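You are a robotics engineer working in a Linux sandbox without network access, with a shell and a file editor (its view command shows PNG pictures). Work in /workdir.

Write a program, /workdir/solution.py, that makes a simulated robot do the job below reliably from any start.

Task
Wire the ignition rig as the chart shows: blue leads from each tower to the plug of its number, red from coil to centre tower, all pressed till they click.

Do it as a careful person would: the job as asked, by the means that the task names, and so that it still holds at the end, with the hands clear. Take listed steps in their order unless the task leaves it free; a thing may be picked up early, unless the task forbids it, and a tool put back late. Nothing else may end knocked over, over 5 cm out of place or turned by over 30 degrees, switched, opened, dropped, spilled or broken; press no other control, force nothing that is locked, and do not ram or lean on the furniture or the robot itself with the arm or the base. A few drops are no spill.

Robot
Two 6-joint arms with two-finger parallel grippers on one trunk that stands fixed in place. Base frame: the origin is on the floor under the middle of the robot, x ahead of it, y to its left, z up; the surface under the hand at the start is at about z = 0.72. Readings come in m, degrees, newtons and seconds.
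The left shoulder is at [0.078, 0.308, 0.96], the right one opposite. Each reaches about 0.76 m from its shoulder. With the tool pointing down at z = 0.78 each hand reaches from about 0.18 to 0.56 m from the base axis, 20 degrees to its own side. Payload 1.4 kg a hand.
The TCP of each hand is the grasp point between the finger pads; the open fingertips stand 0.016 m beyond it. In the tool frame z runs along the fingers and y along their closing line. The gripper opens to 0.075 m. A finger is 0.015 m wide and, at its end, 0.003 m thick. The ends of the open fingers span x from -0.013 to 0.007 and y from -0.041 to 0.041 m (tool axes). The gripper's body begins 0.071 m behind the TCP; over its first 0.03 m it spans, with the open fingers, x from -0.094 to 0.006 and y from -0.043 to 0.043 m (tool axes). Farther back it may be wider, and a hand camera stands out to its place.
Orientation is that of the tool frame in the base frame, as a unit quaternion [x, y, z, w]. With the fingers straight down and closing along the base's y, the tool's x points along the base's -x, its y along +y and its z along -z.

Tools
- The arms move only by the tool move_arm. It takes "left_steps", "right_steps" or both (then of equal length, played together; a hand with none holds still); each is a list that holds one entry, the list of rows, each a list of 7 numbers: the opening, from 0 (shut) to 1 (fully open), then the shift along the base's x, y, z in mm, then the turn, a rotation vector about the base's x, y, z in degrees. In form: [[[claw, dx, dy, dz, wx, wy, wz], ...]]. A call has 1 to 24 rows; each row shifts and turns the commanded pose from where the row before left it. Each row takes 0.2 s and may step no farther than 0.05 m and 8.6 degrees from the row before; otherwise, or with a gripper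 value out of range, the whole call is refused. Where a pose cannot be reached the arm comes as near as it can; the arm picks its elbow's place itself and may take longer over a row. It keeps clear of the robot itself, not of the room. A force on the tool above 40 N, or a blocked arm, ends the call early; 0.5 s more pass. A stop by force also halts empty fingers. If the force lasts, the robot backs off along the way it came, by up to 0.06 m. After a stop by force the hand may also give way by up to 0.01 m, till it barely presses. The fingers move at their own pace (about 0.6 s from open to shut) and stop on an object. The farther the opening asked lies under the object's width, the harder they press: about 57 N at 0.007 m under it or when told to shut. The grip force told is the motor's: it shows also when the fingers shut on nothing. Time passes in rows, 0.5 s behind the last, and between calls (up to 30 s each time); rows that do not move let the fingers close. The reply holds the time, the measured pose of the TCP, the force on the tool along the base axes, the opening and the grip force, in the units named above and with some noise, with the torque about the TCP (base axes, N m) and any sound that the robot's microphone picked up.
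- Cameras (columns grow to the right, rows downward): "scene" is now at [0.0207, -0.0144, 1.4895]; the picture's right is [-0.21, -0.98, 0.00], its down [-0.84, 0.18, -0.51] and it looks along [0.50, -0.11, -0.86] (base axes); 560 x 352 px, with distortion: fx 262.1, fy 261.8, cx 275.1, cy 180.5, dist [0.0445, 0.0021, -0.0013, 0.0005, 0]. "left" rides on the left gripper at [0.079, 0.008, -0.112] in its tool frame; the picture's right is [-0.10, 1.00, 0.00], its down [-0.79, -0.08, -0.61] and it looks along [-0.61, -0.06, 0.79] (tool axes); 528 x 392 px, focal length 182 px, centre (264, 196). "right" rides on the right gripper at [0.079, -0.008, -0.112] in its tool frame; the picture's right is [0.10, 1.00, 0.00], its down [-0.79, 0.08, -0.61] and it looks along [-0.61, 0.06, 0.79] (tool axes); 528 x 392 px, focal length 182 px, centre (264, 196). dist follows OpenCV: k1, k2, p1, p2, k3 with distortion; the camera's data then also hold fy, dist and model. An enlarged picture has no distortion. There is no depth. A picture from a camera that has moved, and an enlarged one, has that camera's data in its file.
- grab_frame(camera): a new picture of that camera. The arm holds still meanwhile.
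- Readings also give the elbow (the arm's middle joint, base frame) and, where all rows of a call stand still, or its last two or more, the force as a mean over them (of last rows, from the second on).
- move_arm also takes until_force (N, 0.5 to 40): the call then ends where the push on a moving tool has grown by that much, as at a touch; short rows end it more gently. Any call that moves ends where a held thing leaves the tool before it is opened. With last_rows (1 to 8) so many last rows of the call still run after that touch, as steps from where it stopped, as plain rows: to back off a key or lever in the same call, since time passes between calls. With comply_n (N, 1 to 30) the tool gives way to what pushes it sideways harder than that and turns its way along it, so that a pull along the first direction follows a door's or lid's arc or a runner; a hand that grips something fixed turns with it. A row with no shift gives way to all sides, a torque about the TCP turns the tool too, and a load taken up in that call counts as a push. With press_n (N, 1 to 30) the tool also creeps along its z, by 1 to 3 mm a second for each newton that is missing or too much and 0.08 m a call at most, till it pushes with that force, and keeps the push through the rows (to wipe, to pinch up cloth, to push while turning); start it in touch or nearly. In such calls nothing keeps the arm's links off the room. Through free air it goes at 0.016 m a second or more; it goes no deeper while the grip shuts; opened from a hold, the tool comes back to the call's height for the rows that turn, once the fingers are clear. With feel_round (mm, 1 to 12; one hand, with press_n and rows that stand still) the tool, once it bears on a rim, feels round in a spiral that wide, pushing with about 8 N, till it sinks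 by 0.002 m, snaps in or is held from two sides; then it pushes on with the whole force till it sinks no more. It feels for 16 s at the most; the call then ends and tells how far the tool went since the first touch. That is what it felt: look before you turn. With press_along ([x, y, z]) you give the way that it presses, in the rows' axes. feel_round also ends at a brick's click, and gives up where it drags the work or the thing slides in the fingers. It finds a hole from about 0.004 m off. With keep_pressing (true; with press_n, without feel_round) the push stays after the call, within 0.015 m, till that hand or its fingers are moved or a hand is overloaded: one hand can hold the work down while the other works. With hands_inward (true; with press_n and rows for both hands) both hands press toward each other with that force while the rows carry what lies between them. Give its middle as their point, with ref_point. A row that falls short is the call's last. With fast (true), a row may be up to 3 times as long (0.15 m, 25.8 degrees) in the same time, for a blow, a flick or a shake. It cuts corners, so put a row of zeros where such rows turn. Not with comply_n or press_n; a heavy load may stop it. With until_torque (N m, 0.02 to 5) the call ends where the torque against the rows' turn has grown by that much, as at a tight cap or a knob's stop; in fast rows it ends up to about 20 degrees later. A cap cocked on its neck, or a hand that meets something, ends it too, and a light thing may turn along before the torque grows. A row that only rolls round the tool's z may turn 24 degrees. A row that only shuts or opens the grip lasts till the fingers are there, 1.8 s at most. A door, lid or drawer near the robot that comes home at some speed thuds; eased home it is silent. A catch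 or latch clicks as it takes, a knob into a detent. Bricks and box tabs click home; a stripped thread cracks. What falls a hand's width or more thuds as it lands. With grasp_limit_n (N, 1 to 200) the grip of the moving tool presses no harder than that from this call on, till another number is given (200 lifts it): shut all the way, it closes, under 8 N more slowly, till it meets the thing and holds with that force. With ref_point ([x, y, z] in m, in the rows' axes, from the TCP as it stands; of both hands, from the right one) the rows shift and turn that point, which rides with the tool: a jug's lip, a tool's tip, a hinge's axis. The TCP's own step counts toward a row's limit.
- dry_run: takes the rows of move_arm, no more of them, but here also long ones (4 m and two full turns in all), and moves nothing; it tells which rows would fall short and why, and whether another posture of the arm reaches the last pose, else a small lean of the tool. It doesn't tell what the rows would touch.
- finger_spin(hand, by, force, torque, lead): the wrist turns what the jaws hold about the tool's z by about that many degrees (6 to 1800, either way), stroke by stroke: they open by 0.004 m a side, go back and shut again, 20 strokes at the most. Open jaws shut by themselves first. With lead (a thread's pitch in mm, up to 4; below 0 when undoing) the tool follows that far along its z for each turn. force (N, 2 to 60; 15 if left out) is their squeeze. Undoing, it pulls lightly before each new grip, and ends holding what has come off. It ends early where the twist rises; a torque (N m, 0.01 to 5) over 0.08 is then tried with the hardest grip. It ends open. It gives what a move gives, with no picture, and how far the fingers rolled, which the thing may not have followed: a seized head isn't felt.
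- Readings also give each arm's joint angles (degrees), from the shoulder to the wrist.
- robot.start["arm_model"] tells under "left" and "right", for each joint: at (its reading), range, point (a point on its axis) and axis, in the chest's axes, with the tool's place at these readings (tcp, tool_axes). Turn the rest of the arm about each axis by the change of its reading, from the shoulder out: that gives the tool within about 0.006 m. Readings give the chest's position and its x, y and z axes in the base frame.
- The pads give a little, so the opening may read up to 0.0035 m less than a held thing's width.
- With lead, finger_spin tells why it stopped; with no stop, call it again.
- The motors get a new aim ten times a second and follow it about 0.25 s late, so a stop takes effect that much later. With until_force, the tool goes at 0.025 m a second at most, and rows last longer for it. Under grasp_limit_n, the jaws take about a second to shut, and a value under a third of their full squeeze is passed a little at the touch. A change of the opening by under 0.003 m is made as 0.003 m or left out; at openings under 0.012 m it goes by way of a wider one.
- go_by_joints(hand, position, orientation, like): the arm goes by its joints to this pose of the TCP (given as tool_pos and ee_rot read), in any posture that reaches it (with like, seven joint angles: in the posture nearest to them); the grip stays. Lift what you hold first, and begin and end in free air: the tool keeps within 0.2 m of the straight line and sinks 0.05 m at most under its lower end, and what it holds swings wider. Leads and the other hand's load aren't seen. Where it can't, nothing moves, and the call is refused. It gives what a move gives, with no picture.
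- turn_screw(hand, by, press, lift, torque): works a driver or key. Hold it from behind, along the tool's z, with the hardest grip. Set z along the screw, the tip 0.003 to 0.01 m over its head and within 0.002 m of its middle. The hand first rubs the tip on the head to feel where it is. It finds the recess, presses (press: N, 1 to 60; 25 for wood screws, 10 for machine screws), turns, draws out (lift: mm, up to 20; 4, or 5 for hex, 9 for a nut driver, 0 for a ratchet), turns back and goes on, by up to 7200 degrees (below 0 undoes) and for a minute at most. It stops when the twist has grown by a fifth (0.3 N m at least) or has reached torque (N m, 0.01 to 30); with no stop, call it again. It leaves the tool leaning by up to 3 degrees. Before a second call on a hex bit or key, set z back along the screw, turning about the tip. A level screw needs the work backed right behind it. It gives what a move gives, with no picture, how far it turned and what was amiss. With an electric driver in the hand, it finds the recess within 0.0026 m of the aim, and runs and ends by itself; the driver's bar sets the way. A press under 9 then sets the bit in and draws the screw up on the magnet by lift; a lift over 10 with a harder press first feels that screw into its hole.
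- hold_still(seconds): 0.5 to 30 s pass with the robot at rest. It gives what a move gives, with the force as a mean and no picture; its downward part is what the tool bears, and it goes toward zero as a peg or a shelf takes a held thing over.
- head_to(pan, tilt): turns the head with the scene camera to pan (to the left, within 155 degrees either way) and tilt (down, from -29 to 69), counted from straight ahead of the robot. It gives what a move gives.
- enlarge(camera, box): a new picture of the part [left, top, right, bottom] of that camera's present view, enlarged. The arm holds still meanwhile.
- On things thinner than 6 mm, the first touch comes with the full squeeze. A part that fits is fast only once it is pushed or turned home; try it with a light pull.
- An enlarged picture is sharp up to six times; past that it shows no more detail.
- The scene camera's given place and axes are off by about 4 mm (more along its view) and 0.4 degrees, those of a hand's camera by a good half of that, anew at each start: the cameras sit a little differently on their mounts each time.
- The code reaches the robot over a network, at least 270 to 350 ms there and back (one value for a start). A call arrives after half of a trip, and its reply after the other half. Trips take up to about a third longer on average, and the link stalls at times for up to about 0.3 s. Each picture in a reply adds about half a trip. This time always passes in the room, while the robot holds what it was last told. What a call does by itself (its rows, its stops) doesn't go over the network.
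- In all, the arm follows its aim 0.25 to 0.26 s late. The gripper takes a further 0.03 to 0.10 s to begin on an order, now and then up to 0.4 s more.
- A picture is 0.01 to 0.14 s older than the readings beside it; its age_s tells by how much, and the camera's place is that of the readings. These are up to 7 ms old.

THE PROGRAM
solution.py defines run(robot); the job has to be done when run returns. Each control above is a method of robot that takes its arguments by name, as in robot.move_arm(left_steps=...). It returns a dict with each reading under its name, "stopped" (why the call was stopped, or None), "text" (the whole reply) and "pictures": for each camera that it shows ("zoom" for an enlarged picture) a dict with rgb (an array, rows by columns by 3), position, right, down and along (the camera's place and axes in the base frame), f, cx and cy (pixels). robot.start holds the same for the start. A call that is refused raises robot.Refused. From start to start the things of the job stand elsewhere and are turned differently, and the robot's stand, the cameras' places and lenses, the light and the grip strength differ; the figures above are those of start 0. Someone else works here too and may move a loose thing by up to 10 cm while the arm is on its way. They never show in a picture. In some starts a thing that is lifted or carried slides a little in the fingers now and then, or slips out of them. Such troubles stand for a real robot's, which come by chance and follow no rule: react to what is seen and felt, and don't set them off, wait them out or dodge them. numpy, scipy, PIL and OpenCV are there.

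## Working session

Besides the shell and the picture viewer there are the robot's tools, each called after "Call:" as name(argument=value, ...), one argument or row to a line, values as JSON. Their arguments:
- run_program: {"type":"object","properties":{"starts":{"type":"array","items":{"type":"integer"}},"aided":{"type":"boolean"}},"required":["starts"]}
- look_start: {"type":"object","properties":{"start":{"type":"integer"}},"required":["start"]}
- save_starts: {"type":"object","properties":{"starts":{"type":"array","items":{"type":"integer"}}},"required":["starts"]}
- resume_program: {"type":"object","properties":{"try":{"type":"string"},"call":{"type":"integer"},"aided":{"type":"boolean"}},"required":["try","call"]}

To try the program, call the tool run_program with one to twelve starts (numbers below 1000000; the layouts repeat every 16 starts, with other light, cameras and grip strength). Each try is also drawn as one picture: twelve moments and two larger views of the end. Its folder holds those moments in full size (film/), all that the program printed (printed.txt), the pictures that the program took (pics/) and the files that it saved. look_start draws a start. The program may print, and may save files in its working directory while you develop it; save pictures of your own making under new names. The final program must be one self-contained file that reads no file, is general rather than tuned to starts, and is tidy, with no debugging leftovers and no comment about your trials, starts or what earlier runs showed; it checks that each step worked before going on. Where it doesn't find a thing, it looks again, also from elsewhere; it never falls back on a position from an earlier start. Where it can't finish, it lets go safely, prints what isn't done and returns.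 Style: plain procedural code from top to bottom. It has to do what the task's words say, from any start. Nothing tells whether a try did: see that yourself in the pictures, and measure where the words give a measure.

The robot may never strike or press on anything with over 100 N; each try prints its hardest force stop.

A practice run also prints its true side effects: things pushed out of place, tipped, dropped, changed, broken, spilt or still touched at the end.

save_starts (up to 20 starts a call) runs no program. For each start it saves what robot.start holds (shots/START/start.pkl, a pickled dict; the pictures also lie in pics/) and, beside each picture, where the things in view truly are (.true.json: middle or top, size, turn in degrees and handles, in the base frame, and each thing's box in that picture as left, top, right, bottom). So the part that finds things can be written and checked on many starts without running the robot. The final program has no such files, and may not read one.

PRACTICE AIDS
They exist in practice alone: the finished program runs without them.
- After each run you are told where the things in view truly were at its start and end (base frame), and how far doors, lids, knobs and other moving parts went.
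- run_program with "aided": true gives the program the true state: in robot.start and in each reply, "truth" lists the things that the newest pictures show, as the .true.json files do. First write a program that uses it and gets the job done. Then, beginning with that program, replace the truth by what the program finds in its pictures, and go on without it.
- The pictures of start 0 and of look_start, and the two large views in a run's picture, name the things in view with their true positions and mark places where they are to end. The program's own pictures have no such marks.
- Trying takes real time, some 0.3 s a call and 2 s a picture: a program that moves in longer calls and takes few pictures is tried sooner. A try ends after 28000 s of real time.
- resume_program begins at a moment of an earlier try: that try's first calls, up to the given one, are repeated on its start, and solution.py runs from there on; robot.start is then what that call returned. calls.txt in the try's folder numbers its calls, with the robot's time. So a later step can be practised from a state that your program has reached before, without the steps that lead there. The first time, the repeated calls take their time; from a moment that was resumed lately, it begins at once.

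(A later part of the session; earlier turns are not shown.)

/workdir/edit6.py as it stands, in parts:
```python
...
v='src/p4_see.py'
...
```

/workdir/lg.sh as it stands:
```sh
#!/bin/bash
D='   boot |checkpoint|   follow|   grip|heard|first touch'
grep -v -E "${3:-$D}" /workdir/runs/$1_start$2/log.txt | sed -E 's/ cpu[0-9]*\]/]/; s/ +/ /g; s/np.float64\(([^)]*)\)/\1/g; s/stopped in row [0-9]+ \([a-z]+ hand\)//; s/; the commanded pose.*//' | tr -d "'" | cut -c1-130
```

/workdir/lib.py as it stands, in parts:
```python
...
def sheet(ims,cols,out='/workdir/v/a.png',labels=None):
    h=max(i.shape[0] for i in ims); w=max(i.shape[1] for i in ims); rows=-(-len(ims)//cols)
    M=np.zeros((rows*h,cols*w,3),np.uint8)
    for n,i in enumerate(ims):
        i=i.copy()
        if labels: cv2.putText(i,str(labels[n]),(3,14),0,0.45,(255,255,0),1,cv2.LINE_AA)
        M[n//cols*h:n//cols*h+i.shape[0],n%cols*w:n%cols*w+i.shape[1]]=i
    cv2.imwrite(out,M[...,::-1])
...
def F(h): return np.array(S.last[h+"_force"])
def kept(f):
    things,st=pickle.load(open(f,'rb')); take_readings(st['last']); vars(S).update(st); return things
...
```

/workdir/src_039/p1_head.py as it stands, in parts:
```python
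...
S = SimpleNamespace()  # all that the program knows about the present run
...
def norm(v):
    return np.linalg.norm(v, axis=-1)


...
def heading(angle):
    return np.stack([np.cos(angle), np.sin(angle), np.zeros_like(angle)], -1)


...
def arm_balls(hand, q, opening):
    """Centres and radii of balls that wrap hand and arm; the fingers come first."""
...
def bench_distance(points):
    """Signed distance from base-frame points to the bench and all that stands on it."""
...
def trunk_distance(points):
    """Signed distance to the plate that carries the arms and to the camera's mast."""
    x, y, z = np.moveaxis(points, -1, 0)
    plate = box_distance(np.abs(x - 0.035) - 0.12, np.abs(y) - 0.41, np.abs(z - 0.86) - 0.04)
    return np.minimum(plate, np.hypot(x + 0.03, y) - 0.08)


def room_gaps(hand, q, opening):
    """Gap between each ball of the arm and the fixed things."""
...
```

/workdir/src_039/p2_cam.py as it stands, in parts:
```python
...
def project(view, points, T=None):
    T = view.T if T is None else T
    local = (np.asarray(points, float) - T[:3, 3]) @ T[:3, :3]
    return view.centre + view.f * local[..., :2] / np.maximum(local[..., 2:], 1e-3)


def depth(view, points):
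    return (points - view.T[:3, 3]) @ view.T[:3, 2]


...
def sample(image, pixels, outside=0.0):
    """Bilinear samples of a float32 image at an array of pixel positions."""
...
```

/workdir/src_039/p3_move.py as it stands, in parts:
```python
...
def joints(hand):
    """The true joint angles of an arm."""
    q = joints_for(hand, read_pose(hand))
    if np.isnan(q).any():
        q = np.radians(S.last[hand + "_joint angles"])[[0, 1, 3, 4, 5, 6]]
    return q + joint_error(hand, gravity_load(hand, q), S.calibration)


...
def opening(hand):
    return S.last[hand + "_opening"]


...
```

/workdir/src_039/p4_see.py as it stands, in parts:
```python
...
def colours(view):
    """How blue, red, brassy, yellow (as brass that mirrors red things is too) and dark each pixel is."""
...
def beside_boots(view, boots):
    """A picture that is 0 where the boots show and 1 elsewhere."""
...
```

View /workdir/v/a.png

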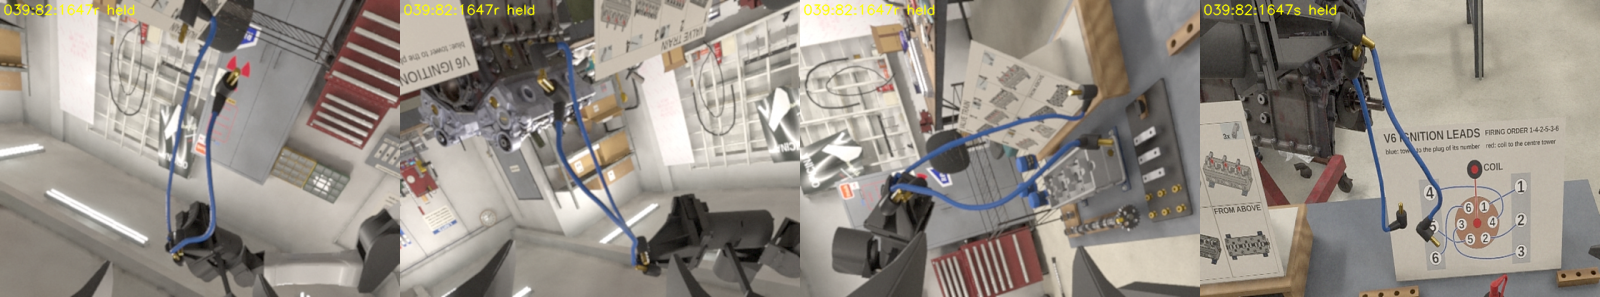

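```bash
cd /workdir; cat > t129.py <<'E'
# new cover measure at all landings
from lib import *
import re
def cover2(view, hole, B):
    disc = np.vstack([radius * heading(np.arange(0, 2 * np.pi, 0.0005 / radius)) for radius in np.arange(0.0005, 0.0078, 0.0005)])
    cable = (colours(view)["blue"] > 0.4) | ((colours(view)["red"] > 0.75) & ({"coil", "centre tower"} <= set(S.plugged)))
    width = cv2.distanceTransform(cable.astype(np.uint8), cv2.DIST_L2, 5) * depth(view, hole) / view.f
    pix = project(view, hole + disc)
    got = sample(beside_boots(view, [B]) * cable, pix)
    ring = project(view, hole + 1.8*disc)
    return got.mean(), sample(width, ring).max()
rows=[]
for run in sys.argv[1:]:
  for f in sorted(glob.glob(f'runs/{run}_start*/log.txt')):
    L=open(f).read().split('\n'); d=f[:-8]
    for i,l in enumerate(L):
        if '   land u' in l:
            old=float(l.split()[-1])
            if old<2: continue
            n=int(l[1:].split()[0])
            try: v,B,found=kept(f'{d}/keep_{n:04d}_pin.pkl')
            except Exception as e: continue
            score=float(l.split('z ')[1].split()[1])
            c2,w=cover2(v,found,B)
            c=project(v,found); k=200/(0.05*v.f/depth(v,found))
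            im=cv2.warpAffine(v.rgb,np.array([[k,0,100-k*c[0]],[0,k,100-k*c[1]]]),(200,200),flags=cv2.INTER_CUBIC)
            rows.append((c2,w,old,score,run+d[-2:]+':%d'%n,(255*(im/255.)**0.7).astype(np.uint8)))
rows.sort(key=lambda r:-r[0])
print(len(rows),[round(100*r[0]) for r in rows])
sheet([r[-1] for r in rows[:40]],8,labels=['%s %d w%.1f s%d'%(r[4][2:],100*r[0],1000*r[1],10*r[3]) for r in rows[:40]])
E
python3 t129.py 038 039
```

```text
96 [81, 74, 70, 45, 45, 42, 42, 41, 41, 41, 37, 37, 36, 34, 34, 33, 32, 30, 26, 25, 25, 25, 24, 19, 18, 18, 17, 17, 16, 15, 13, 13, 12, 10, 10, 10, 7, 6, 6, 5, 5, 3, 2, 2, 1, 1, 1, 1, 0, 0, 0, 0, 0, 0, 0, 0, 0, 0, 0, 0, 0, 0, 0, 0, 0, 0, 0, 0, 0, 0, 0, 0, 0, 0, 0, 0, 0, 0, 0, 0, 0, 0, 0, 0, 0, 0, 0, 0, 0, 0, 0, 0, 0, 0, 0, 0]
```

View /workdir/v/a.png

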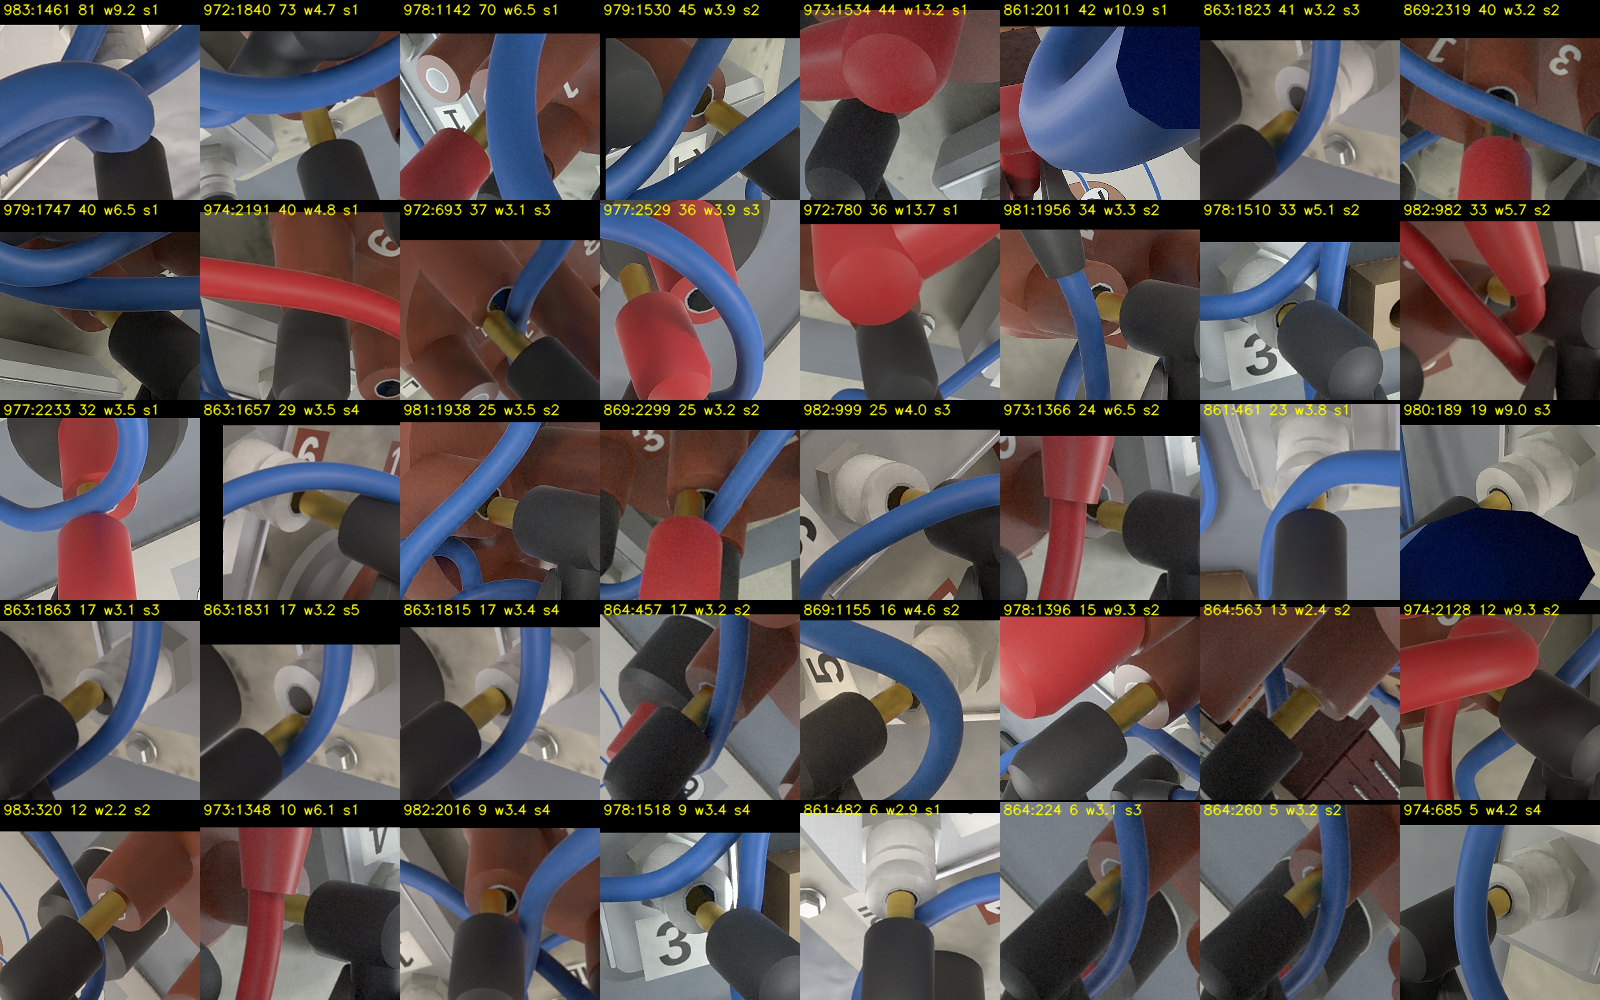

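```bash
cd /workdir; cat > t130.py <<'E'
import glob,re,sys
import numpy as np
rows=[]
for run in sys.argv[1:]:
  for f in sorted(glob.glob(f'runs/{run}_start*/log.txt')):
    L=open(f).read().split('\n')
    for i,l in enumerate(L):
        if 'ENTER True' in l:
            j=max(k for k in range(i) if '   land u' in L[k]); m=re.search(r'u (\S+) v (\S+) z (\S+) (\S+) brass (\S+) \[(.*?)\]',L[j])
            u,v,z,s,b=map(float,m.groups()[:5]); rd=np.array(m.group(6).split(),float)
            out='?'
            for k in range(i,min(i+80,len(L))):
                if 'snap' in L[k]: out='ok'; break
                if 'top gone' in L[k]: out='gone'; break
                if 'seat failed' in L[k] or 'ENTER' in L[k] and k>i or 'checkpoint' in L[k]: out='fail'; break
            rows.append((f[5:8]+f[14:16],L[j].split()[0],u,v,z,s,b,rd,out))
print(len(rows),{o:sum(r[-1]==o for r in rows) for o in('ok','gone','fail','?')})
def new(r):
    _,_,u,v,z,s,b,rd,out=r
    lined=-u-abs(v)>(3 if b else 2) and abs(v)<2
    sunk=rd[2]<-7.5 and not b and ((-u>2 and abs(v)<2) or s<0.3)
    return lined or sunk
for r in rows:
    if r[-1]!='ok' or not new(r): print(r, 'keeps' if new(r) else 'REJECT')
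E
python3 t130.py 038 039
```

```text
349 {'ok': 327, 'gone': 4, 'fail': 18, '?': 0}
('03860', '[628', -4.1, 1.0, -5.0, 0.42, 0.0, array([-4. , -2. , -5.7]), 'fail') keeps
('03861', '[333', -14.5, 6.0, -12.7, 0.25, 0.0, array([ -5.3,   2.8, -12.7]), 'fail') keeps
('03861', '[2139', -6.0, 1.8, -4.2, 0.31, 0.0, array([ 2.3, -1. , -4.2]), 'fail') keeps
('03864', '[274', -19.9, 3.6, -11.9, 0.24, 0.0, array([ -4.1,   3. , -11.9]), 'fail') keeps
('03864', '[706', -3.9, -0.7, -3.4, 0.25, 0.0, array([-1.4,  1. , -3.4]), 'fail') keeps
('03864', '[1367', -2.5, 0.6, -3.8, 0.43, 0.0, array([-1. , -0.9, -4.1]), 'ok') REJECT
('03864', '[1776', -9.0, -3.5, -11.6, 0.3, 0.0, array([ -2.7,   2.3, -11.6]), 'ok') REJECT
('03864', '[2364', -7.7, 0.4, -12.4, 0.31, 0.0, array([ -3.3,   2.8, -11.6]), 'fail') keeps
('03867', '[522', -2.3, -1.8, -6.4, 0.45, 0.0, array([-3.9, -3.5, -7.2]), 'gone') REJECT
('03867', '[848', -2.9, 0.9, -5.5, 0.46, 0.0, array([-2.2,  0.2, -5.8]), 'ok') REJECT
('03868', '[716', -2.4, -0.2, -2.8, 0.38, 0.0, array([-2.4, -1. , -3.5]), 'fail') keeps
('03868', '[758', -2.8, -1.4, -4.2, 0.39, 0.0, array([-2.8, -2.4, -5.1]), 'fail') REJECT
('03868', '[1457', -3.2, 1.3, -6.3, 0.44, 1.0, array([-1.7,  2.8, -6.8]), 'ok') REJECT
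('03869', '[451', -3.8, 0.5, -2.6, 0.42, 0.0, array([-4.3, -3. , -3.1]), 'fail') keeps
('03869', '[1179', -3.2, 1.4, -2.8, 0.48, 0.0, array([ 0.7,  4.3, -4.4]), 'ok') REJECT
('03870', '[329', -2.9, -1.2, -5.6, 0.48, 0.0, array([-1.3,  1. , -5.6]), 'ok') REJECT
('03871', '[531', -2.9, 0.9, -4.6, 0.41, 0.0, array([-2.7, -0.8, -4.9]), 'ok') REJECT
('03972', '[162', -4.5, 0.1, -5.7, 0.41, 0.0, array([-1.3,  0.5, -5.8]), 'gone') keeps
('03973', '[919', -3.2, 2.0, -7.6, 0.32, 1.0, array([-3.1,  3.2, -8.2]), 'ok') REJECT
('03974', '[1087', -4.7, -0.9, -3.3, 0.22, 0.0, array([ 2.4, -1.1, -3.3]), 'fail') keeps
('03976', '[1409', -7.9, 0.8, -6.3, 0.26, 1.0, array([-5. , -1. , -6.3]), 'fail') keeps
('03976', '[1503', -3.2, 2.0, -5.5, 0.47, 1.0, array([-1. ,  4.7, -7.8]), 'gone') REJECT
('03977', '[433', -4.6, 0.1, -4.8, 0.48, 0.0, array([ 3.3, -2.5, -3.9]), 'fail') keeps
('03977', '[657', -2.9, -1.0, -6.6, 0.28, 0.0, array([-2. , -0.1, -6.6]), 'ok') REJECT
('03977', '[900', -4.0, -0.1, -5.9, 0.49, 0.0, array([ 0.3,  1.6, -6.9]), 'gone') keeps
('03977', '[1364', -5.2, 1.4, -7.8, 0.45, 0.0, array([ 0.1,  2.7, -8.4]), 'fail') keeps
('03977', '[1433', -8.2, 2.3, -12.1, 0.25, 0.0, array([  3.1,   1.4, -12.1]), 'fail') keeps
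('03977', '[1926', -9.6, 2.2, -7.6, 0.18, 0.0, array([ 2.8,  3.3, -7.6]), 'fail') keeps
('03977', '[2214', -22.6, 3.4, -15.7, 0.3, 0.0, array([  4.2,  -1. , -15.7]), 'ok') REJECT
('03977', '[2254', -5.9, 0.4, -9.6, 0.45, 0.0, array([ 1.4,  0.5, -9.5]), 'fail') keeps
('03977', '[2392', -5.7, 0.1, -5.0, 0.48, 0.0, array([-0. , -2. , -5.8]), 'fail') keeps
('03979', '[1551', -3.2, -1.6, -3.9, 0.32, 0.0, array([-2.1,  5.7, -3.8]), 'ok') REJECT
('03980', '[448', -4.1, -0.2, -0.1, 0.37, 0.0, array([ 2.7, -3.9, -0.1]), 'fail') keeps
('03980', '[1470', -6.1, 2.0, -5.0, 0.24, 0.0, array([-2.6,  2.4, -5. ]), 'ok') REJECT
```

```bash
cd /workdir; grep -H STOP runs/039_start*/log.txt | grep -v -E "as much as was asked|held thing left" | sed -E 's/runs.039_start//; s/.log.txt//; s/ cpu[0-9]+//' | cut -c1-110; for a in "74 851" "80 114" "80 912" "81 214"; do set -- $a; echo "== $a"; ./lg.sh 039 $1 'xxxx' | awk -F'[][ ]' -v n=$2 '$2>=n-6 && $2<=n+5' | grep -v "boot 0"; done
```

```text
72:[166 345s] STOP : the force on the tool passed its limit at 40 N (the readings are fro
72:[187 378s] STOP : the arm was blocked (hand on something outside); the commanded pose 
72:[1418 2715s] STOP : the arm was blocked; the commanded pose is now the measured one
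72:[1449 2754s] STOP : the force on the tool passed its limit at 41 N (the readings are fro
74:[1111 2510s] STOP : the force on the tool passed its limit at 41 N (the readings are fro
74:[1132 2543s] STOP : the force on the tool passed its limit at 41 N (the readings are fro
74:[1153 2576s] STOP : the force on the tool passed its limit at 41 N (the readings are fro
75:[163 363s] STOP : the force on the tool passed its limit at 40 N (the readings are fro
76:[1554 3116s] STOP : the force on the tool passed its limit at 52 N (the readings are fro
76:[1556 3119s] STOP : the force on the tool passed its limit at 49 N (the readings are fro
76:[1864 3624s] STOP : the force on the tool passed its limit at 41 N (the readings are fro
77:[940 1640s] STOP : the force on the tool passed its limit at 40 N (the readings are fro
77:[1437 2587s] STOP : the force on the tool passed its limit at 40 N (the readings are fro
77:[1448 2604s] STOP : the force on the tool passed its limit at 40 N (the readings are fro
77:[1930 3353s] STOP : the force on the tool passed its limit at 54 N (the readings are fro
77:[2281 4079s] STOP : the force on the tool passed its limit at 40 N (the readings are fro
77:[2322 4139s] STOP : the force on the tool passed its limit at 42 N (the readings are fro
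77:[2414 4276s] STOP : the force on the tool passed its limit at 42 N (the readings are fro
77:[2452 4335s] STOP : the force on the tool passed its limit at 43 N (the readings are fro
78:[806 1587s] STOP : the force on the tool passed its limit at 43 N (the readings are fro
79:[597 1265s] STOP : the arm was blocked; the commanded pose is now the measured one
79:[986 2065s] STOP : the force on the tool passed its limit at 45 N (the readings are fro
80:[411 808s] STOP : the arm was blocked; the commanded pose is now the measured one
80:[560 1044s] STOP : the force on the tool passed its limit at 41 N (the readings are fro
80:[912 1711s] STOP : the force on the tool passed its limit at 44 N (the readings are fro
81:[215 484s] STOP : the arm was blocked; the commanded pose is now the measured one
81:[1802 3570s] STOP : the force on the tool passed its limit at 45 N (the readings are fro
82:[794 1539s] STOP : the arm was blocked; the commanded pose is now the measured one
82:[833 1607s] STOP : the arm was blocked; the commanded pose is now the measured one
82:[1968 4027s] STOP : the force on the tool passed its limit at 40 N (the readings are fro
83:[68 154s] STOP : the force on the tool passed its limit at 40 N (the readings are fro
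83:[788 1436s] STOP : the arm was blocked; the commanded pose is now the measured one
== 74 851
[845 1871s] closed 0.0109
[847 1871s] grip right [0.64 0.42] [-1.3 1.8 0.7] [ 1. -1. 1.]
[847 1871s] plan cost 1.7
[848 1874s] hand over True cost 2.6 [-0.05 -0.02 0.1 ] [-0.04 -0.03 0.1 ] 0.08
[850 1878s] way 599 0.03
[850 1878s] way 221 0.003
[851 1890s] {the right forearm leant on something, up to 14 N: , heard: thud}
[852 1891s] {the right forearm leant on something, up to 12 N: }
[853 1896s] {the left wrist leant on something, up to 13 N: }
[854 1898s] take None
[854 1898s] checkpoint 
== 80 114
[109 248s] grip right [0.6 0.69] [ 0.9 -0.1 0.8] [ 1. -2. -2.]
[109 248s] plan cost 1.1
[110 252s] hand over True cost 0.1 [0.08 0.04 0.06] [0.01 0.03 0.1 ] -0.01
[112 255s] way 599 0.05
[114 270s] {the left forearm leant on something, up to 6 N: }
[117 277s] take None
[117 277s] checkpoint 
== 80 912
[907 1678s] way 599 0.044
[907 1678s] way 429 0.008
[912 1711s] STOP : the force on the tool passed its limit at 44 N (the readings are fro
[912 1711s] retrace 756 819
[916 1730s] way 599 0.049
[916 1730s] way 599 0.018
== 81 214
[208 448s] closed 0.0101
[211 448s] grip right [0.66 0.52 0.64] [ 0.1 -1.4 -0.3] [-2. 1. 1.]
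[211 448s] plan cost 2.8
[211 448s] take None
[211 448s] checkpoint 
[211 448s] waits {left: 2.0, right: 0.3}
[211 448s] way 599 0.022
[211 448s] waits {left: 1.5, right: 0.4}
[211 448s] way 599 0.016
[211 448s] waits {left: 2.3, right: 0.4}
[211 448s] way 486 0.008
[214 482s] {the left forearm leant on something, up to 7 N: }
[214 482s] waits {left: 0.9, right: 0.4}
[215 484s] STOP : the arm was blocked
[215 484s] retrace 43 163
[216 485s] seat right plug 1 {left: -100.0, right: -80.0} cost 2.8 [ 2. -31. -1.]
[216 485s] seat failed False False [array([-3., 12., -3.]), array([-13., -0., -0.])]
[216 485s] checkpoint 
[216 485s] waits {left: 0.6, right: 0.4}
[216 485s] way 599 0.014
[216 485s] waits {left: 0.9, right: 0.3}
[216 485s] way 599 0.018
[216 485s] waits {left: 0.4, right: 0.3}
[216 485s] way 599 0.038
[216 485s] waits {left: 0.5, right: 0.3}
[216 485s] way 599 0.027
[216 485s] seat left tower 1 {left: -100.0, right: -30.0} cost 6.0 [-41. -8. 5.]
[216 485s] seat failed False False [array([-3., 12., -3.]), array([-13., -0., -0.])]
[216 485s] checkpoint 
[216 485s] waits {left: 0.6, right: 0.2}
[216 485s] way 599 0.019
[216 485s] waits {left: 0.5, right: 0.2}
[216 485s] way 599 0.02
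[216 485s] waits {left: 0.4, right: 0.2}
[216 485s] way 599 0.018
[216 485s] waits {left: 0.2, right: 0.2}
[216 485s] way 599 0.017
[219 528s] seat right plug 1 {left: -20.0, right: -30.0} cost 9.2 [ 2. -31. -1.]
```

```bash
cd /workdir; grep -H -E "leant|touch" runs/038_start*/log.txt runs/039_start*/log.txt | grep -v "first touch" | sed -E 's/runs.//; s/_start/:/; s/.log.txt//; s/ cpu[0-9]+//' | cut -c1-150; grep -h -o -E "^\[.*\] \{[a-z ]+" runs/039_start*/log.txt | sed -E 's/.*\{//' | sort | uniq -c
```

```text
038:63:[149 345s] {the right forearm leant on something, up to 6 N: }
038:67:[2278 4434s] {the left forearm leant on something, up to 10 N: }
038:67:[2279 4440s] {the left forearm leant on something, up to 9 N: }
039:74:[851 1890s] {the right forearm leant on something, up to 14 N: , heard: thud}
039:74:[852 1891s] {the right forearm leant on something, up to 12 N: }
039:74:[853 1896s] {the left wrist leant on something, up to 13 N: }
039:77:[2111 3827s] {the right forearm leant on something, up to 18 N: }
039:77:[2112 3831s] {the right forearm leant on something, up to 20 N: }
039:80:[114 270s] {the left forearm leant on something, up to 6 N: }
039:81:[214 482s] {the left forearm leant on something, up to 7 N: }
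    193 heard
     33 p
     58 t
      2 the left forearm leant on something
      1 the left wrist leant on something
      4 the right forearm leant on something
```

```bash
cd /workdir; grep -h -E "   way [0-9]" runs/039_start*/log.txt | awk '{print $NF}' | sort -n | awk '{b=($1<=0.004)?"<=.004":($1<=0.008)?"<=.008":($1<=0.012)?"<=.012":($1<=0.02)?"<=.02":">.02"; c[b]++} END{for(k in c) print k,c[k]}'; ls runs/039_start8*/keep_*blocked* runs/039_start7*/keep_*blocked*; cat runs/039_start80/printed.txt | head
```

```text
<=.012 60
<=.004 171
>.02 102
<=.008 87
<=.02 70
runs/039_start72/keep_0187_blocked.pkl
runs/039_start72/keep_1418_blocked.pkl
runs/039_start79/keep_0597_blocked.pkl
runs/039_start80/keep_0411_blocked.pkl
runs/039_start81/keep_0215_blocked.pkl
runs/039_start82/keep_0794_blocked.pkl
runs/039_start82/keep_0833_blocked.pkl
runs/039_start83/keep_0788_blocked.pkl
plugged 14 time 3244 calls 1690
```

```bash
cd /workdir; cat > t131.py <<'E'
from lib import *
names=['f']*26+['b']*9+['m']*3+['cam','st','st','motor','wrist','fa75','fa50','fa25','elbow','ua70','ua40']
def closest(ql,qr):
    a,ra=arm_balls('left',ql,opening('left')); b,rb=arm_balls('right',qr,opening('right'))
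    d=norm(a[:,None]-b)-ra[:,None]-rb; i,j=np.unravel_index(d.argmin(),d.shape)
    out='arms %.3f L-%s R-%s'%(d.min(),names[i],names[j])
    for h,q in (('left',ql),('right',qr)):
        g=room_gaps(h,q,opening(h)); c,r=arm_balls(h,q,opening(h))
        out+=' | %s room %.3f %s bench %.3f trunk %.3f'%(h[0],g.min(),names[g.argmin()],(bench_distance(c)-r).min(),(trunk_distance(c)-r)[:-2].min())
    return out
for f in sorted(glob.glob('runs/03[89]_start*/keep_*blocked.pkl')):
    kept(f); print(f[5:26],closest(joints('left'),joints('right')), str(S.last['stopped']).split('hand)')[-1][:50],F('left').round(),F('right').round())
E
python3 t131.py; for a in "039 77 2111" "038 67 2278" "038 63 149"; do set -- $a; echo "== $a"; ./lg.sh $1 $2 'xxxx' | awk -F'[][ ]' -v n=$3 '$2>=n-4 && $2<=n+3' | grep -v "boot 0"; done
```

```text
038_start60/keep_0360 arms 0.060 L-f R-f | l room 0.086 ua40 bench 0.128 trunk 0.108 | r room 0.061 f bench 0.061 trunk 0.075 : the arm was blocked; the commanded pose is now t [-5. -2. -2.] [ 1.  8. -4.]
038_start60/keep_0364 arms 0.051 L-f R-f | l room 0.086 ua40 bench 0.201 trunk 0.123 | r room 0.057 f bench 0.057 trunk 0.140 : the arm was blocked; the commanded pose is now t [ 3. -5. -1.] [-2.  5.  3.]
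038_start62/keep_0889 arms 0.339 L-fa50 R-b | l room 0.104 cam bench 0.257 trunk 0.107 | r room 0.109 ua40 bench 0.291 trunk 0.138 : the arm was blocked; the commanded pose is now t [0. 0. 0.] [4. 7. 3.]
038_start62/keep_0930 arms 0.294 L-f R-b | l room 0.104 cam bench 0.257 trunk 0.107 | r room 0.106 ua40 bench 0.245 trunk 0.134 : the arm was blocked; the commanded pose is now t [ 1.  1. -0.] [5. 5. 0.]
038_start62/keep_0934 arms 0.236 L-f R-cam | l room 0.104 cam bench 0.257 trunk 0.107 | r room 0.065 ua40 bench 0.174 trunk 0.136 : the arm was blocked; the commanded pose is now t [-0. -0. -0.] [ 3.  4. -2.]
038_start63/keep_0162 arms 0.065 L-b R-motor | l room 0.083 ua40 bench 0.095 trunk 0.131 | r room 0.010 f bench 0.010 trunk 0.108 : the arm was blocked; the commanded pose is now t [-1.  1. -1.] [-6. -3. 14.]
038_start64/keep_1132 arms 0.144 L-f R-f | l room 0.019 f bench 0.019 trunk 0.071 | r room 0.110 ua40 bench 0.142 trunk 0.210 : the arm was blocked; the commanded pose is now t [-6. 10. 16.] [-0.  0.  1.]
038_start64/keep_2368 arms 0.074 L-motor R-b | l room 0.011 f bench 0.011 trunk 0.183 | r room 0.104 ua40 bench 0.202 trunk 0.184 : the arm was blocked; the commanded pose is now t [-8.  7. 10.] [ 0.  0. -0.]
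038_start64/keep_2406 arms 0.046 L-motor R-b | l room 0.012 f bench 0.012 trunk 0.176 | r room 0.104 ua40 bench 0.200 trunk 0.184 : the arm was blocked; the commanded pose is now t [ 1. -1. -7.] [-0. -0.  1.]
038_start64/keep_2426 arms 0.363 L-elbow R-wrist | l room 0.107 ua40 bench 0.263 trunk 0.109 | r room 0.116 ua40 bench 0.334 trunk 0.160 : the arm was blocked; the commanded pose is now t [1. 0. 0.] [ 3. -1. -7.]
038_start67/keep_0595 arms 0.090 L-b R-b | l room 0.016 f bench 0.016 trunk 0.055 | r room 0.090 f bench 0.090 trunk 0.208 : the arm was blocked; the commanded pose is now t [-2.  9. 15.] [-1. -0. -0.]
038_start67/keep_0817 arms 0.129 L-b R-f | l room 0.015 f bench 0.015 trunk 0.042 | r room 0.100 b bench 0.204 trunk 0.100 : the arm was blocked; the commanded pose is now t [ 2. -0.  8.] [-0. -0. -0.]
038_start68/keep_0250 arms 0.240 L-ua40 R-cam | l room 0.104 cam bench 0.236 trunk 0.109 | r room 0.024 f bench 0.024 trunk 0.119 : the arm was blocked (hand on something outside); [ 0.  0. -0.] [-1. -2.  6.]
038_start70/keep_0479 arms 0.137 L-motor R-cam | l room 0.012 f bench 0.012 trunk 0.114 | r room 0.115 ua40 bench 0.142 trunk 0.194 : the arm was blocked; the commanded pose is now t [ 4. -6.  2.] [0. 1. 0.]
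039_start72/keep_0187 arms 0.033 L-f R-b | l room 0.069 ua40 bench 0.113 trunk 0.156 | r room 0.023 f bench 0.023 trunk 0.212 : the arm was blocked (hand on something outside); [-2.  1. -1.] [1. 1. 4.]
039_start72/keep_1418 arms 0.103 L-motor R-f | l room 0.016 f bench 0.016 trunk 0.049 | r room 0.112 ua40 bench 0.169 trunk 0.146 : the arm was blocked; the commanded pose is now t [-2.  5. 11.] [ 0.  1. -0.]
039_start79/keep_0597 arms 0.319 L-ua40 R-motor | l room 0.106 cam bench 0.261 trunk 0.112 | r room 0.017 f bench 0.017 trunk 0.091 : the arm was blocked; the commanded pose is now t [-0. -0.  0.] [6. 1. 1.]
039_start80/keep_0411 arms 0.050 L-b R-b | l room 0.018 f bench 0.018 trunk 0.087 | r room 0.059 f bench 0.112 trunk 0.059 : the arm was blocked; the commanded pose is now t [-4. 10. 14.] [-1. -0.  1.]
039_start81/keep_0215 arms 0.011 L-b R-cam | l room 0.046 f bench 0.046 trunk 0.076 | r room 0.096 ua40 bench 0.106 trunk 0.226 : the arm was blocked; the commanded pose is now t [-2.  7.  0.] [-9. -2.  1.]
039_start82/keep_0794 arms 0.152 L-f R-f | l room 0.014 f bench 0.014 trunk 0.089 | r room 0.083 f bench 0.083 trunk 0.115 : the arm was blocked; the commanded pose is now t [-2.  6. 13.] [ 0. -1. -1.]
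039_start82/keep_0833 arms 0.349 L-ua40 R-b | l room 0.107 cam bench 0.261 trunk 0.109 | r room 0.014 f bench 0.014 trunk 0.037 : the arm was blocked; the commanded pose is now t [0. 0. 1.] [-1. -2. 11.]
039_start83/keep_0788 arms 0.104 L-b R-f | l room 0.013 f bench 0.013 trunk 0.040 | r room 0.092 f bench 0.092 trunk 0.099 : the arm was blocked; the commanded pose is now t [ 1. -1.  8.] [ 1.  0. -0.]
== 039 77 2111
[2107 3783s] grip right [0.67 0.41 0.81] [-0.2 0.5 -0.4] [ 2. 0. -1.]
[2107 3783s] plan cost 5.4
[2107 3783s] take None
[2107 3783s] checkpoint 
[2107 3783s] waits {left: 0.5, right: 0.3}
[2107 3783s] way 599 0.036
[2107 3783s] waits {left: 0.4, right: 0.4}
[2107 3783s] way 599 0.087
[2107 3783s] waits {left: 0.5, right: 0.4}
[2107 3783s] way 599 0.052
[2107 3783s] waits {left: 0.4, right: 0.3}
[2107 3783s] way 599 0.066
[2107 3783s] seat left coil {left: -130.0, right: -20.0} cost 5.4 [-51. -21. 9.]
[2107 3783s] seat failed False False [array([-2., 3., -1.]), array([ 8., 10., -0.])]
[2107 3783s] checkpoint 
[2107 3783s] waits {left: 1.3, right: 0.5}
[2107 3783s] way 599 0.068
[2107 3783s] waits {left: 1.2, right: 0.5}
[2107 3783s] way 599 0.025
[2107 3783s] waits {left: 1.3, right: 0.4}
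[2107 3783s] way 599 0.071
[2107 3783s] waits {left: 0.9, right: 0.5}
[2107 3783s] way 599 0.086
[2107 3783s] seat right coil {left: -70.0, right: 0.0} cost 9.5 [ 18. -30. -4.]
[2107 3783s] seat failed False False [array([-2., 3., -1.]), array([ 8., 10., -0.])]
[2107 3783s] checkpoint 
[2107 3783s] waits {left: 0.4, right: 0.3}
[2107 3783s] way 599 0.053
[2107 3783s] waits {left: 0.6, right: 0.3}
[2107 3783s] way 599 0.053
[2107 3783s] waits {left: 0.8, right: 0.2}
[2107 3783s] way 599 0.061
[2107 3783s] waits {left: 0.7, right: 0.2}
[2107 3783s] way 599 0.083
[2107 3783s] seat left centre tower {left: -140.0, right: -80.0} cost 12.3 [-51. -21. 9.]
[2107 3783s] seat failed False False [array([-2., 3., -1.]), array([ 8., 10., -0.])]
[2107 3783s] checkpoint 
[2107 3783s] waits {left: 0.3, right: 0.3}
[2107 3783s] way 599 0.027
[2107 3783s] waits {left: 0.3, right: 0.2}
[2107 3783s] way 599 0.032
[2107 3783s] waits {left: 0.4, right: 0.3}
[2107 3783s] way 599 0.021
[2107 3783s] waits {left: 0.4, right: 0.3}
[2107 3783s] way 599 0.033
[2107 3783s] seat right coil {left: 10.0, right: 90.0} cost 15.0 [ 18. -30. -4.]
[2107 3783s] seat failed False False [array([-2., 3., -1.]), array([ 8., 10., -0.])]
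[2107 3783s] checkpoint 
[2107 3783s] waits {left: 1.0, right: 0.3}
[2107 3783s] way 599 0.029
[2107 3783s] waits {left: 0.9, right: 0.3}
[2107 3783s] way 599 0.014
[2107 3783s] waits {left: 1.5, right: 0.2}
[2107 3783s] way 599 0.024
[2107 3783s] waits {left: 1.0, right: 0.3}
[2107 3783s] way 599 0.048
[2107 3783s] seat right centre tower {left: -100.0, right: -10.0} cost 16.8 [ 18. -30. -4.]
[2107 3783s] seat failed False False [array([-2., 3., -1.]), array([ 8., 10., -0.])]
[2107 3783s] checkpoint 
[2107 3783s] both anew
[2109 3818s] checkpoint 
[2111 3827s] {the right forearm leant on something, up to 18 N: }
[2112 3831s] {the right forearm leant on something, up to 20 N: }
[2112 3831s] regrip right False cost 1.2 [ 18. -30. -4.] [-10. 20.] [-0.3 0.4 -0.9]
== 038 67 2278
[2274 4418s] grip right [0.51 0.37] [ 0.1 -0.5 -0.5] [ 2. -1. 1.]
[2274 4418s] plan cost 0.5
[2275 4422s] hand over True cost 0.2 [-0.14 0.02 0.05] [-0.02 0.05 0.09] -0.05
[2277 4426s] way 599 0.055
[2278 4434s] {the left forearm leant on something, up to 10 N: }
[2279 4440s] {the left forearm leant on something, up to 9 N: }
[2281 4445s] take None
[2281 4445s] checkpoint 
== 038 63 149
[145 314s] closed 0.0102
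[148 314s] grip right [0.62 0.58 0.44] [ 0.7 1. -0.7] [ 0. -2. -1.]
[148 314s] plan cost 3.9
[148 314s] take None
[148 314s] checkpoint 
[148 314s] waits {left: 0.3, right: 0.3}
[148 314s] way 599 0.015
[148 314s] waits {left: 0.3, right: 0.4}
[148 314s] way 599 0.035
[148 314s] waits {left: 0.3, right: 0.3}
[148 314s] way 599 0.027
[148 314s] waits {left: 0.3, right: 0.3}
[148 314s] way 599 0.02
[149 345s] {the right forearm leant on something, up to 6 N: }
[150 348s] seat right plug 1 {left: -50.0, right: 90.0} cost 3.9 [ 48. -25. -13.]
[151 348s] grip right [0.69] [ 0.6 -0.6 -0.3] [-2. 2. -2.]
[152 349s] hover [-0.8 0.6 1.2] [ 2. -1. 3.] q3 141
```

```bash
cd /workdir; sed -n 1,40p t120.py; sed -n 2106,2114p runs/039_start77/calls.txt; ls runs/039_start77/*_21[01]*; ls runs/039_start74/*_08[45]*; ls runs/039_start80/*_01[01]*
```

```text
# offline smoke test with a mock robot: drag_aside on rig keeps
from lib import *
import lib
os.environ['SAY']='1'
def mock():
    def call(name,**a):
        last=dict(S.last); last['stopped']=None
        for h in SIDE:
            if h+'_steps' in a:
                T=read_pose(h).copy()
                for r in a[h+'_steps'][0]:
                    T=pose(rotation(np.radians(r[4:]))@T[:3,:3],T[:3,3]+np.array(r[1:4])/1000)
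                    last[h+'_opening']=max(r[0]*FULL_OPENING,0.0046)
                last[h+'_tool_pos']=T[:3,3]; last[h+'_ee_rot']=Rotation.from_matrix(T[:3,:3]).as_quat()
        take_readings(last); return last
    lib.call=call
    for k,v in dict(plans={},unclicked=[],seen_before=np.zeros((0,3))).items():
        if not hasattr(S,k): setattr(S,k,v)
if __name__=='__main__':
  ims=[];lab=[]
  for a in sys.argv[1:]:
    r,s,n=a.split(':')
    f=min(glob.glob(f'runs/{r}_start{s}/keep_*_rig.pkl'),key=lambda f:abs(int(f.split('keep_')[1][:4])-int(n)))
    views,lines=kept(f); mock()
    lib.survey=lambda *a: views; lib.look=lambda *a: views[0]
    t=time.time(); views,lines,covered=inspect(); print(a,covered,round(time.time()-t,1))
    got={}
    lib.keep=lambda tag,*th: got.__setitem__(tag,th)
    for name in covered[:1]:
        t=time.time(); print(' ->',drag_aside(views,name),round(time.time()-t,1))
        if 'drag' in got:
            _,found,T=got['drag']
            for v in views[:3]:
                im=draw_lines(v,[l for c,l in found]); 
                for p in (project(v,carry(T,FINGERTIPS)) if T is not None else []): cv2.circle(im,tuple(p.astype(int)),2,(0,255,0),-1)
                c=project(v,socket_place(name)).astype(int); im=cv2.getRectSubPix(im,(200,200),(float(c[0]),float(c[1])))
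                ims.append((255*(cv2.resize(im,(330,330),interpolation=cv2.INTER_CUBIC)/255.)**0.7).astype(np.uint8)); lab.append(a+name)
  sheet(ims,3,labels=lab)
2106 3784.0 s enlarge
2107 3784.4 s enlarge
2108 3815.8 s move_arm
2109 3817.6 s move_arm
2110 3822.8 s move_arm
2111 3827.2 s move_arm
2112 3830.8 s move_arm
2113 3837.2 s move_arm
2114 3842.4 s move_arm
runs/039_start77/ck_2107.pkl
runs/039_start77/ck_2109.pkl
runs/039_start77/keep_2101_hand.pkl
runs/039_start77/keep_2107_hand.pkl
runs/039_start77/keep_2118_hand.pkl
runs/039_start74/ck_0854.pkl
runs/039_start74/keep_0847_hand.pkl
runs/039_start80/ck_0117.pkl
runs/039_start80/keep_0101_hand.pkl
runs/039_start80/keep_0109_hand.pkl
```

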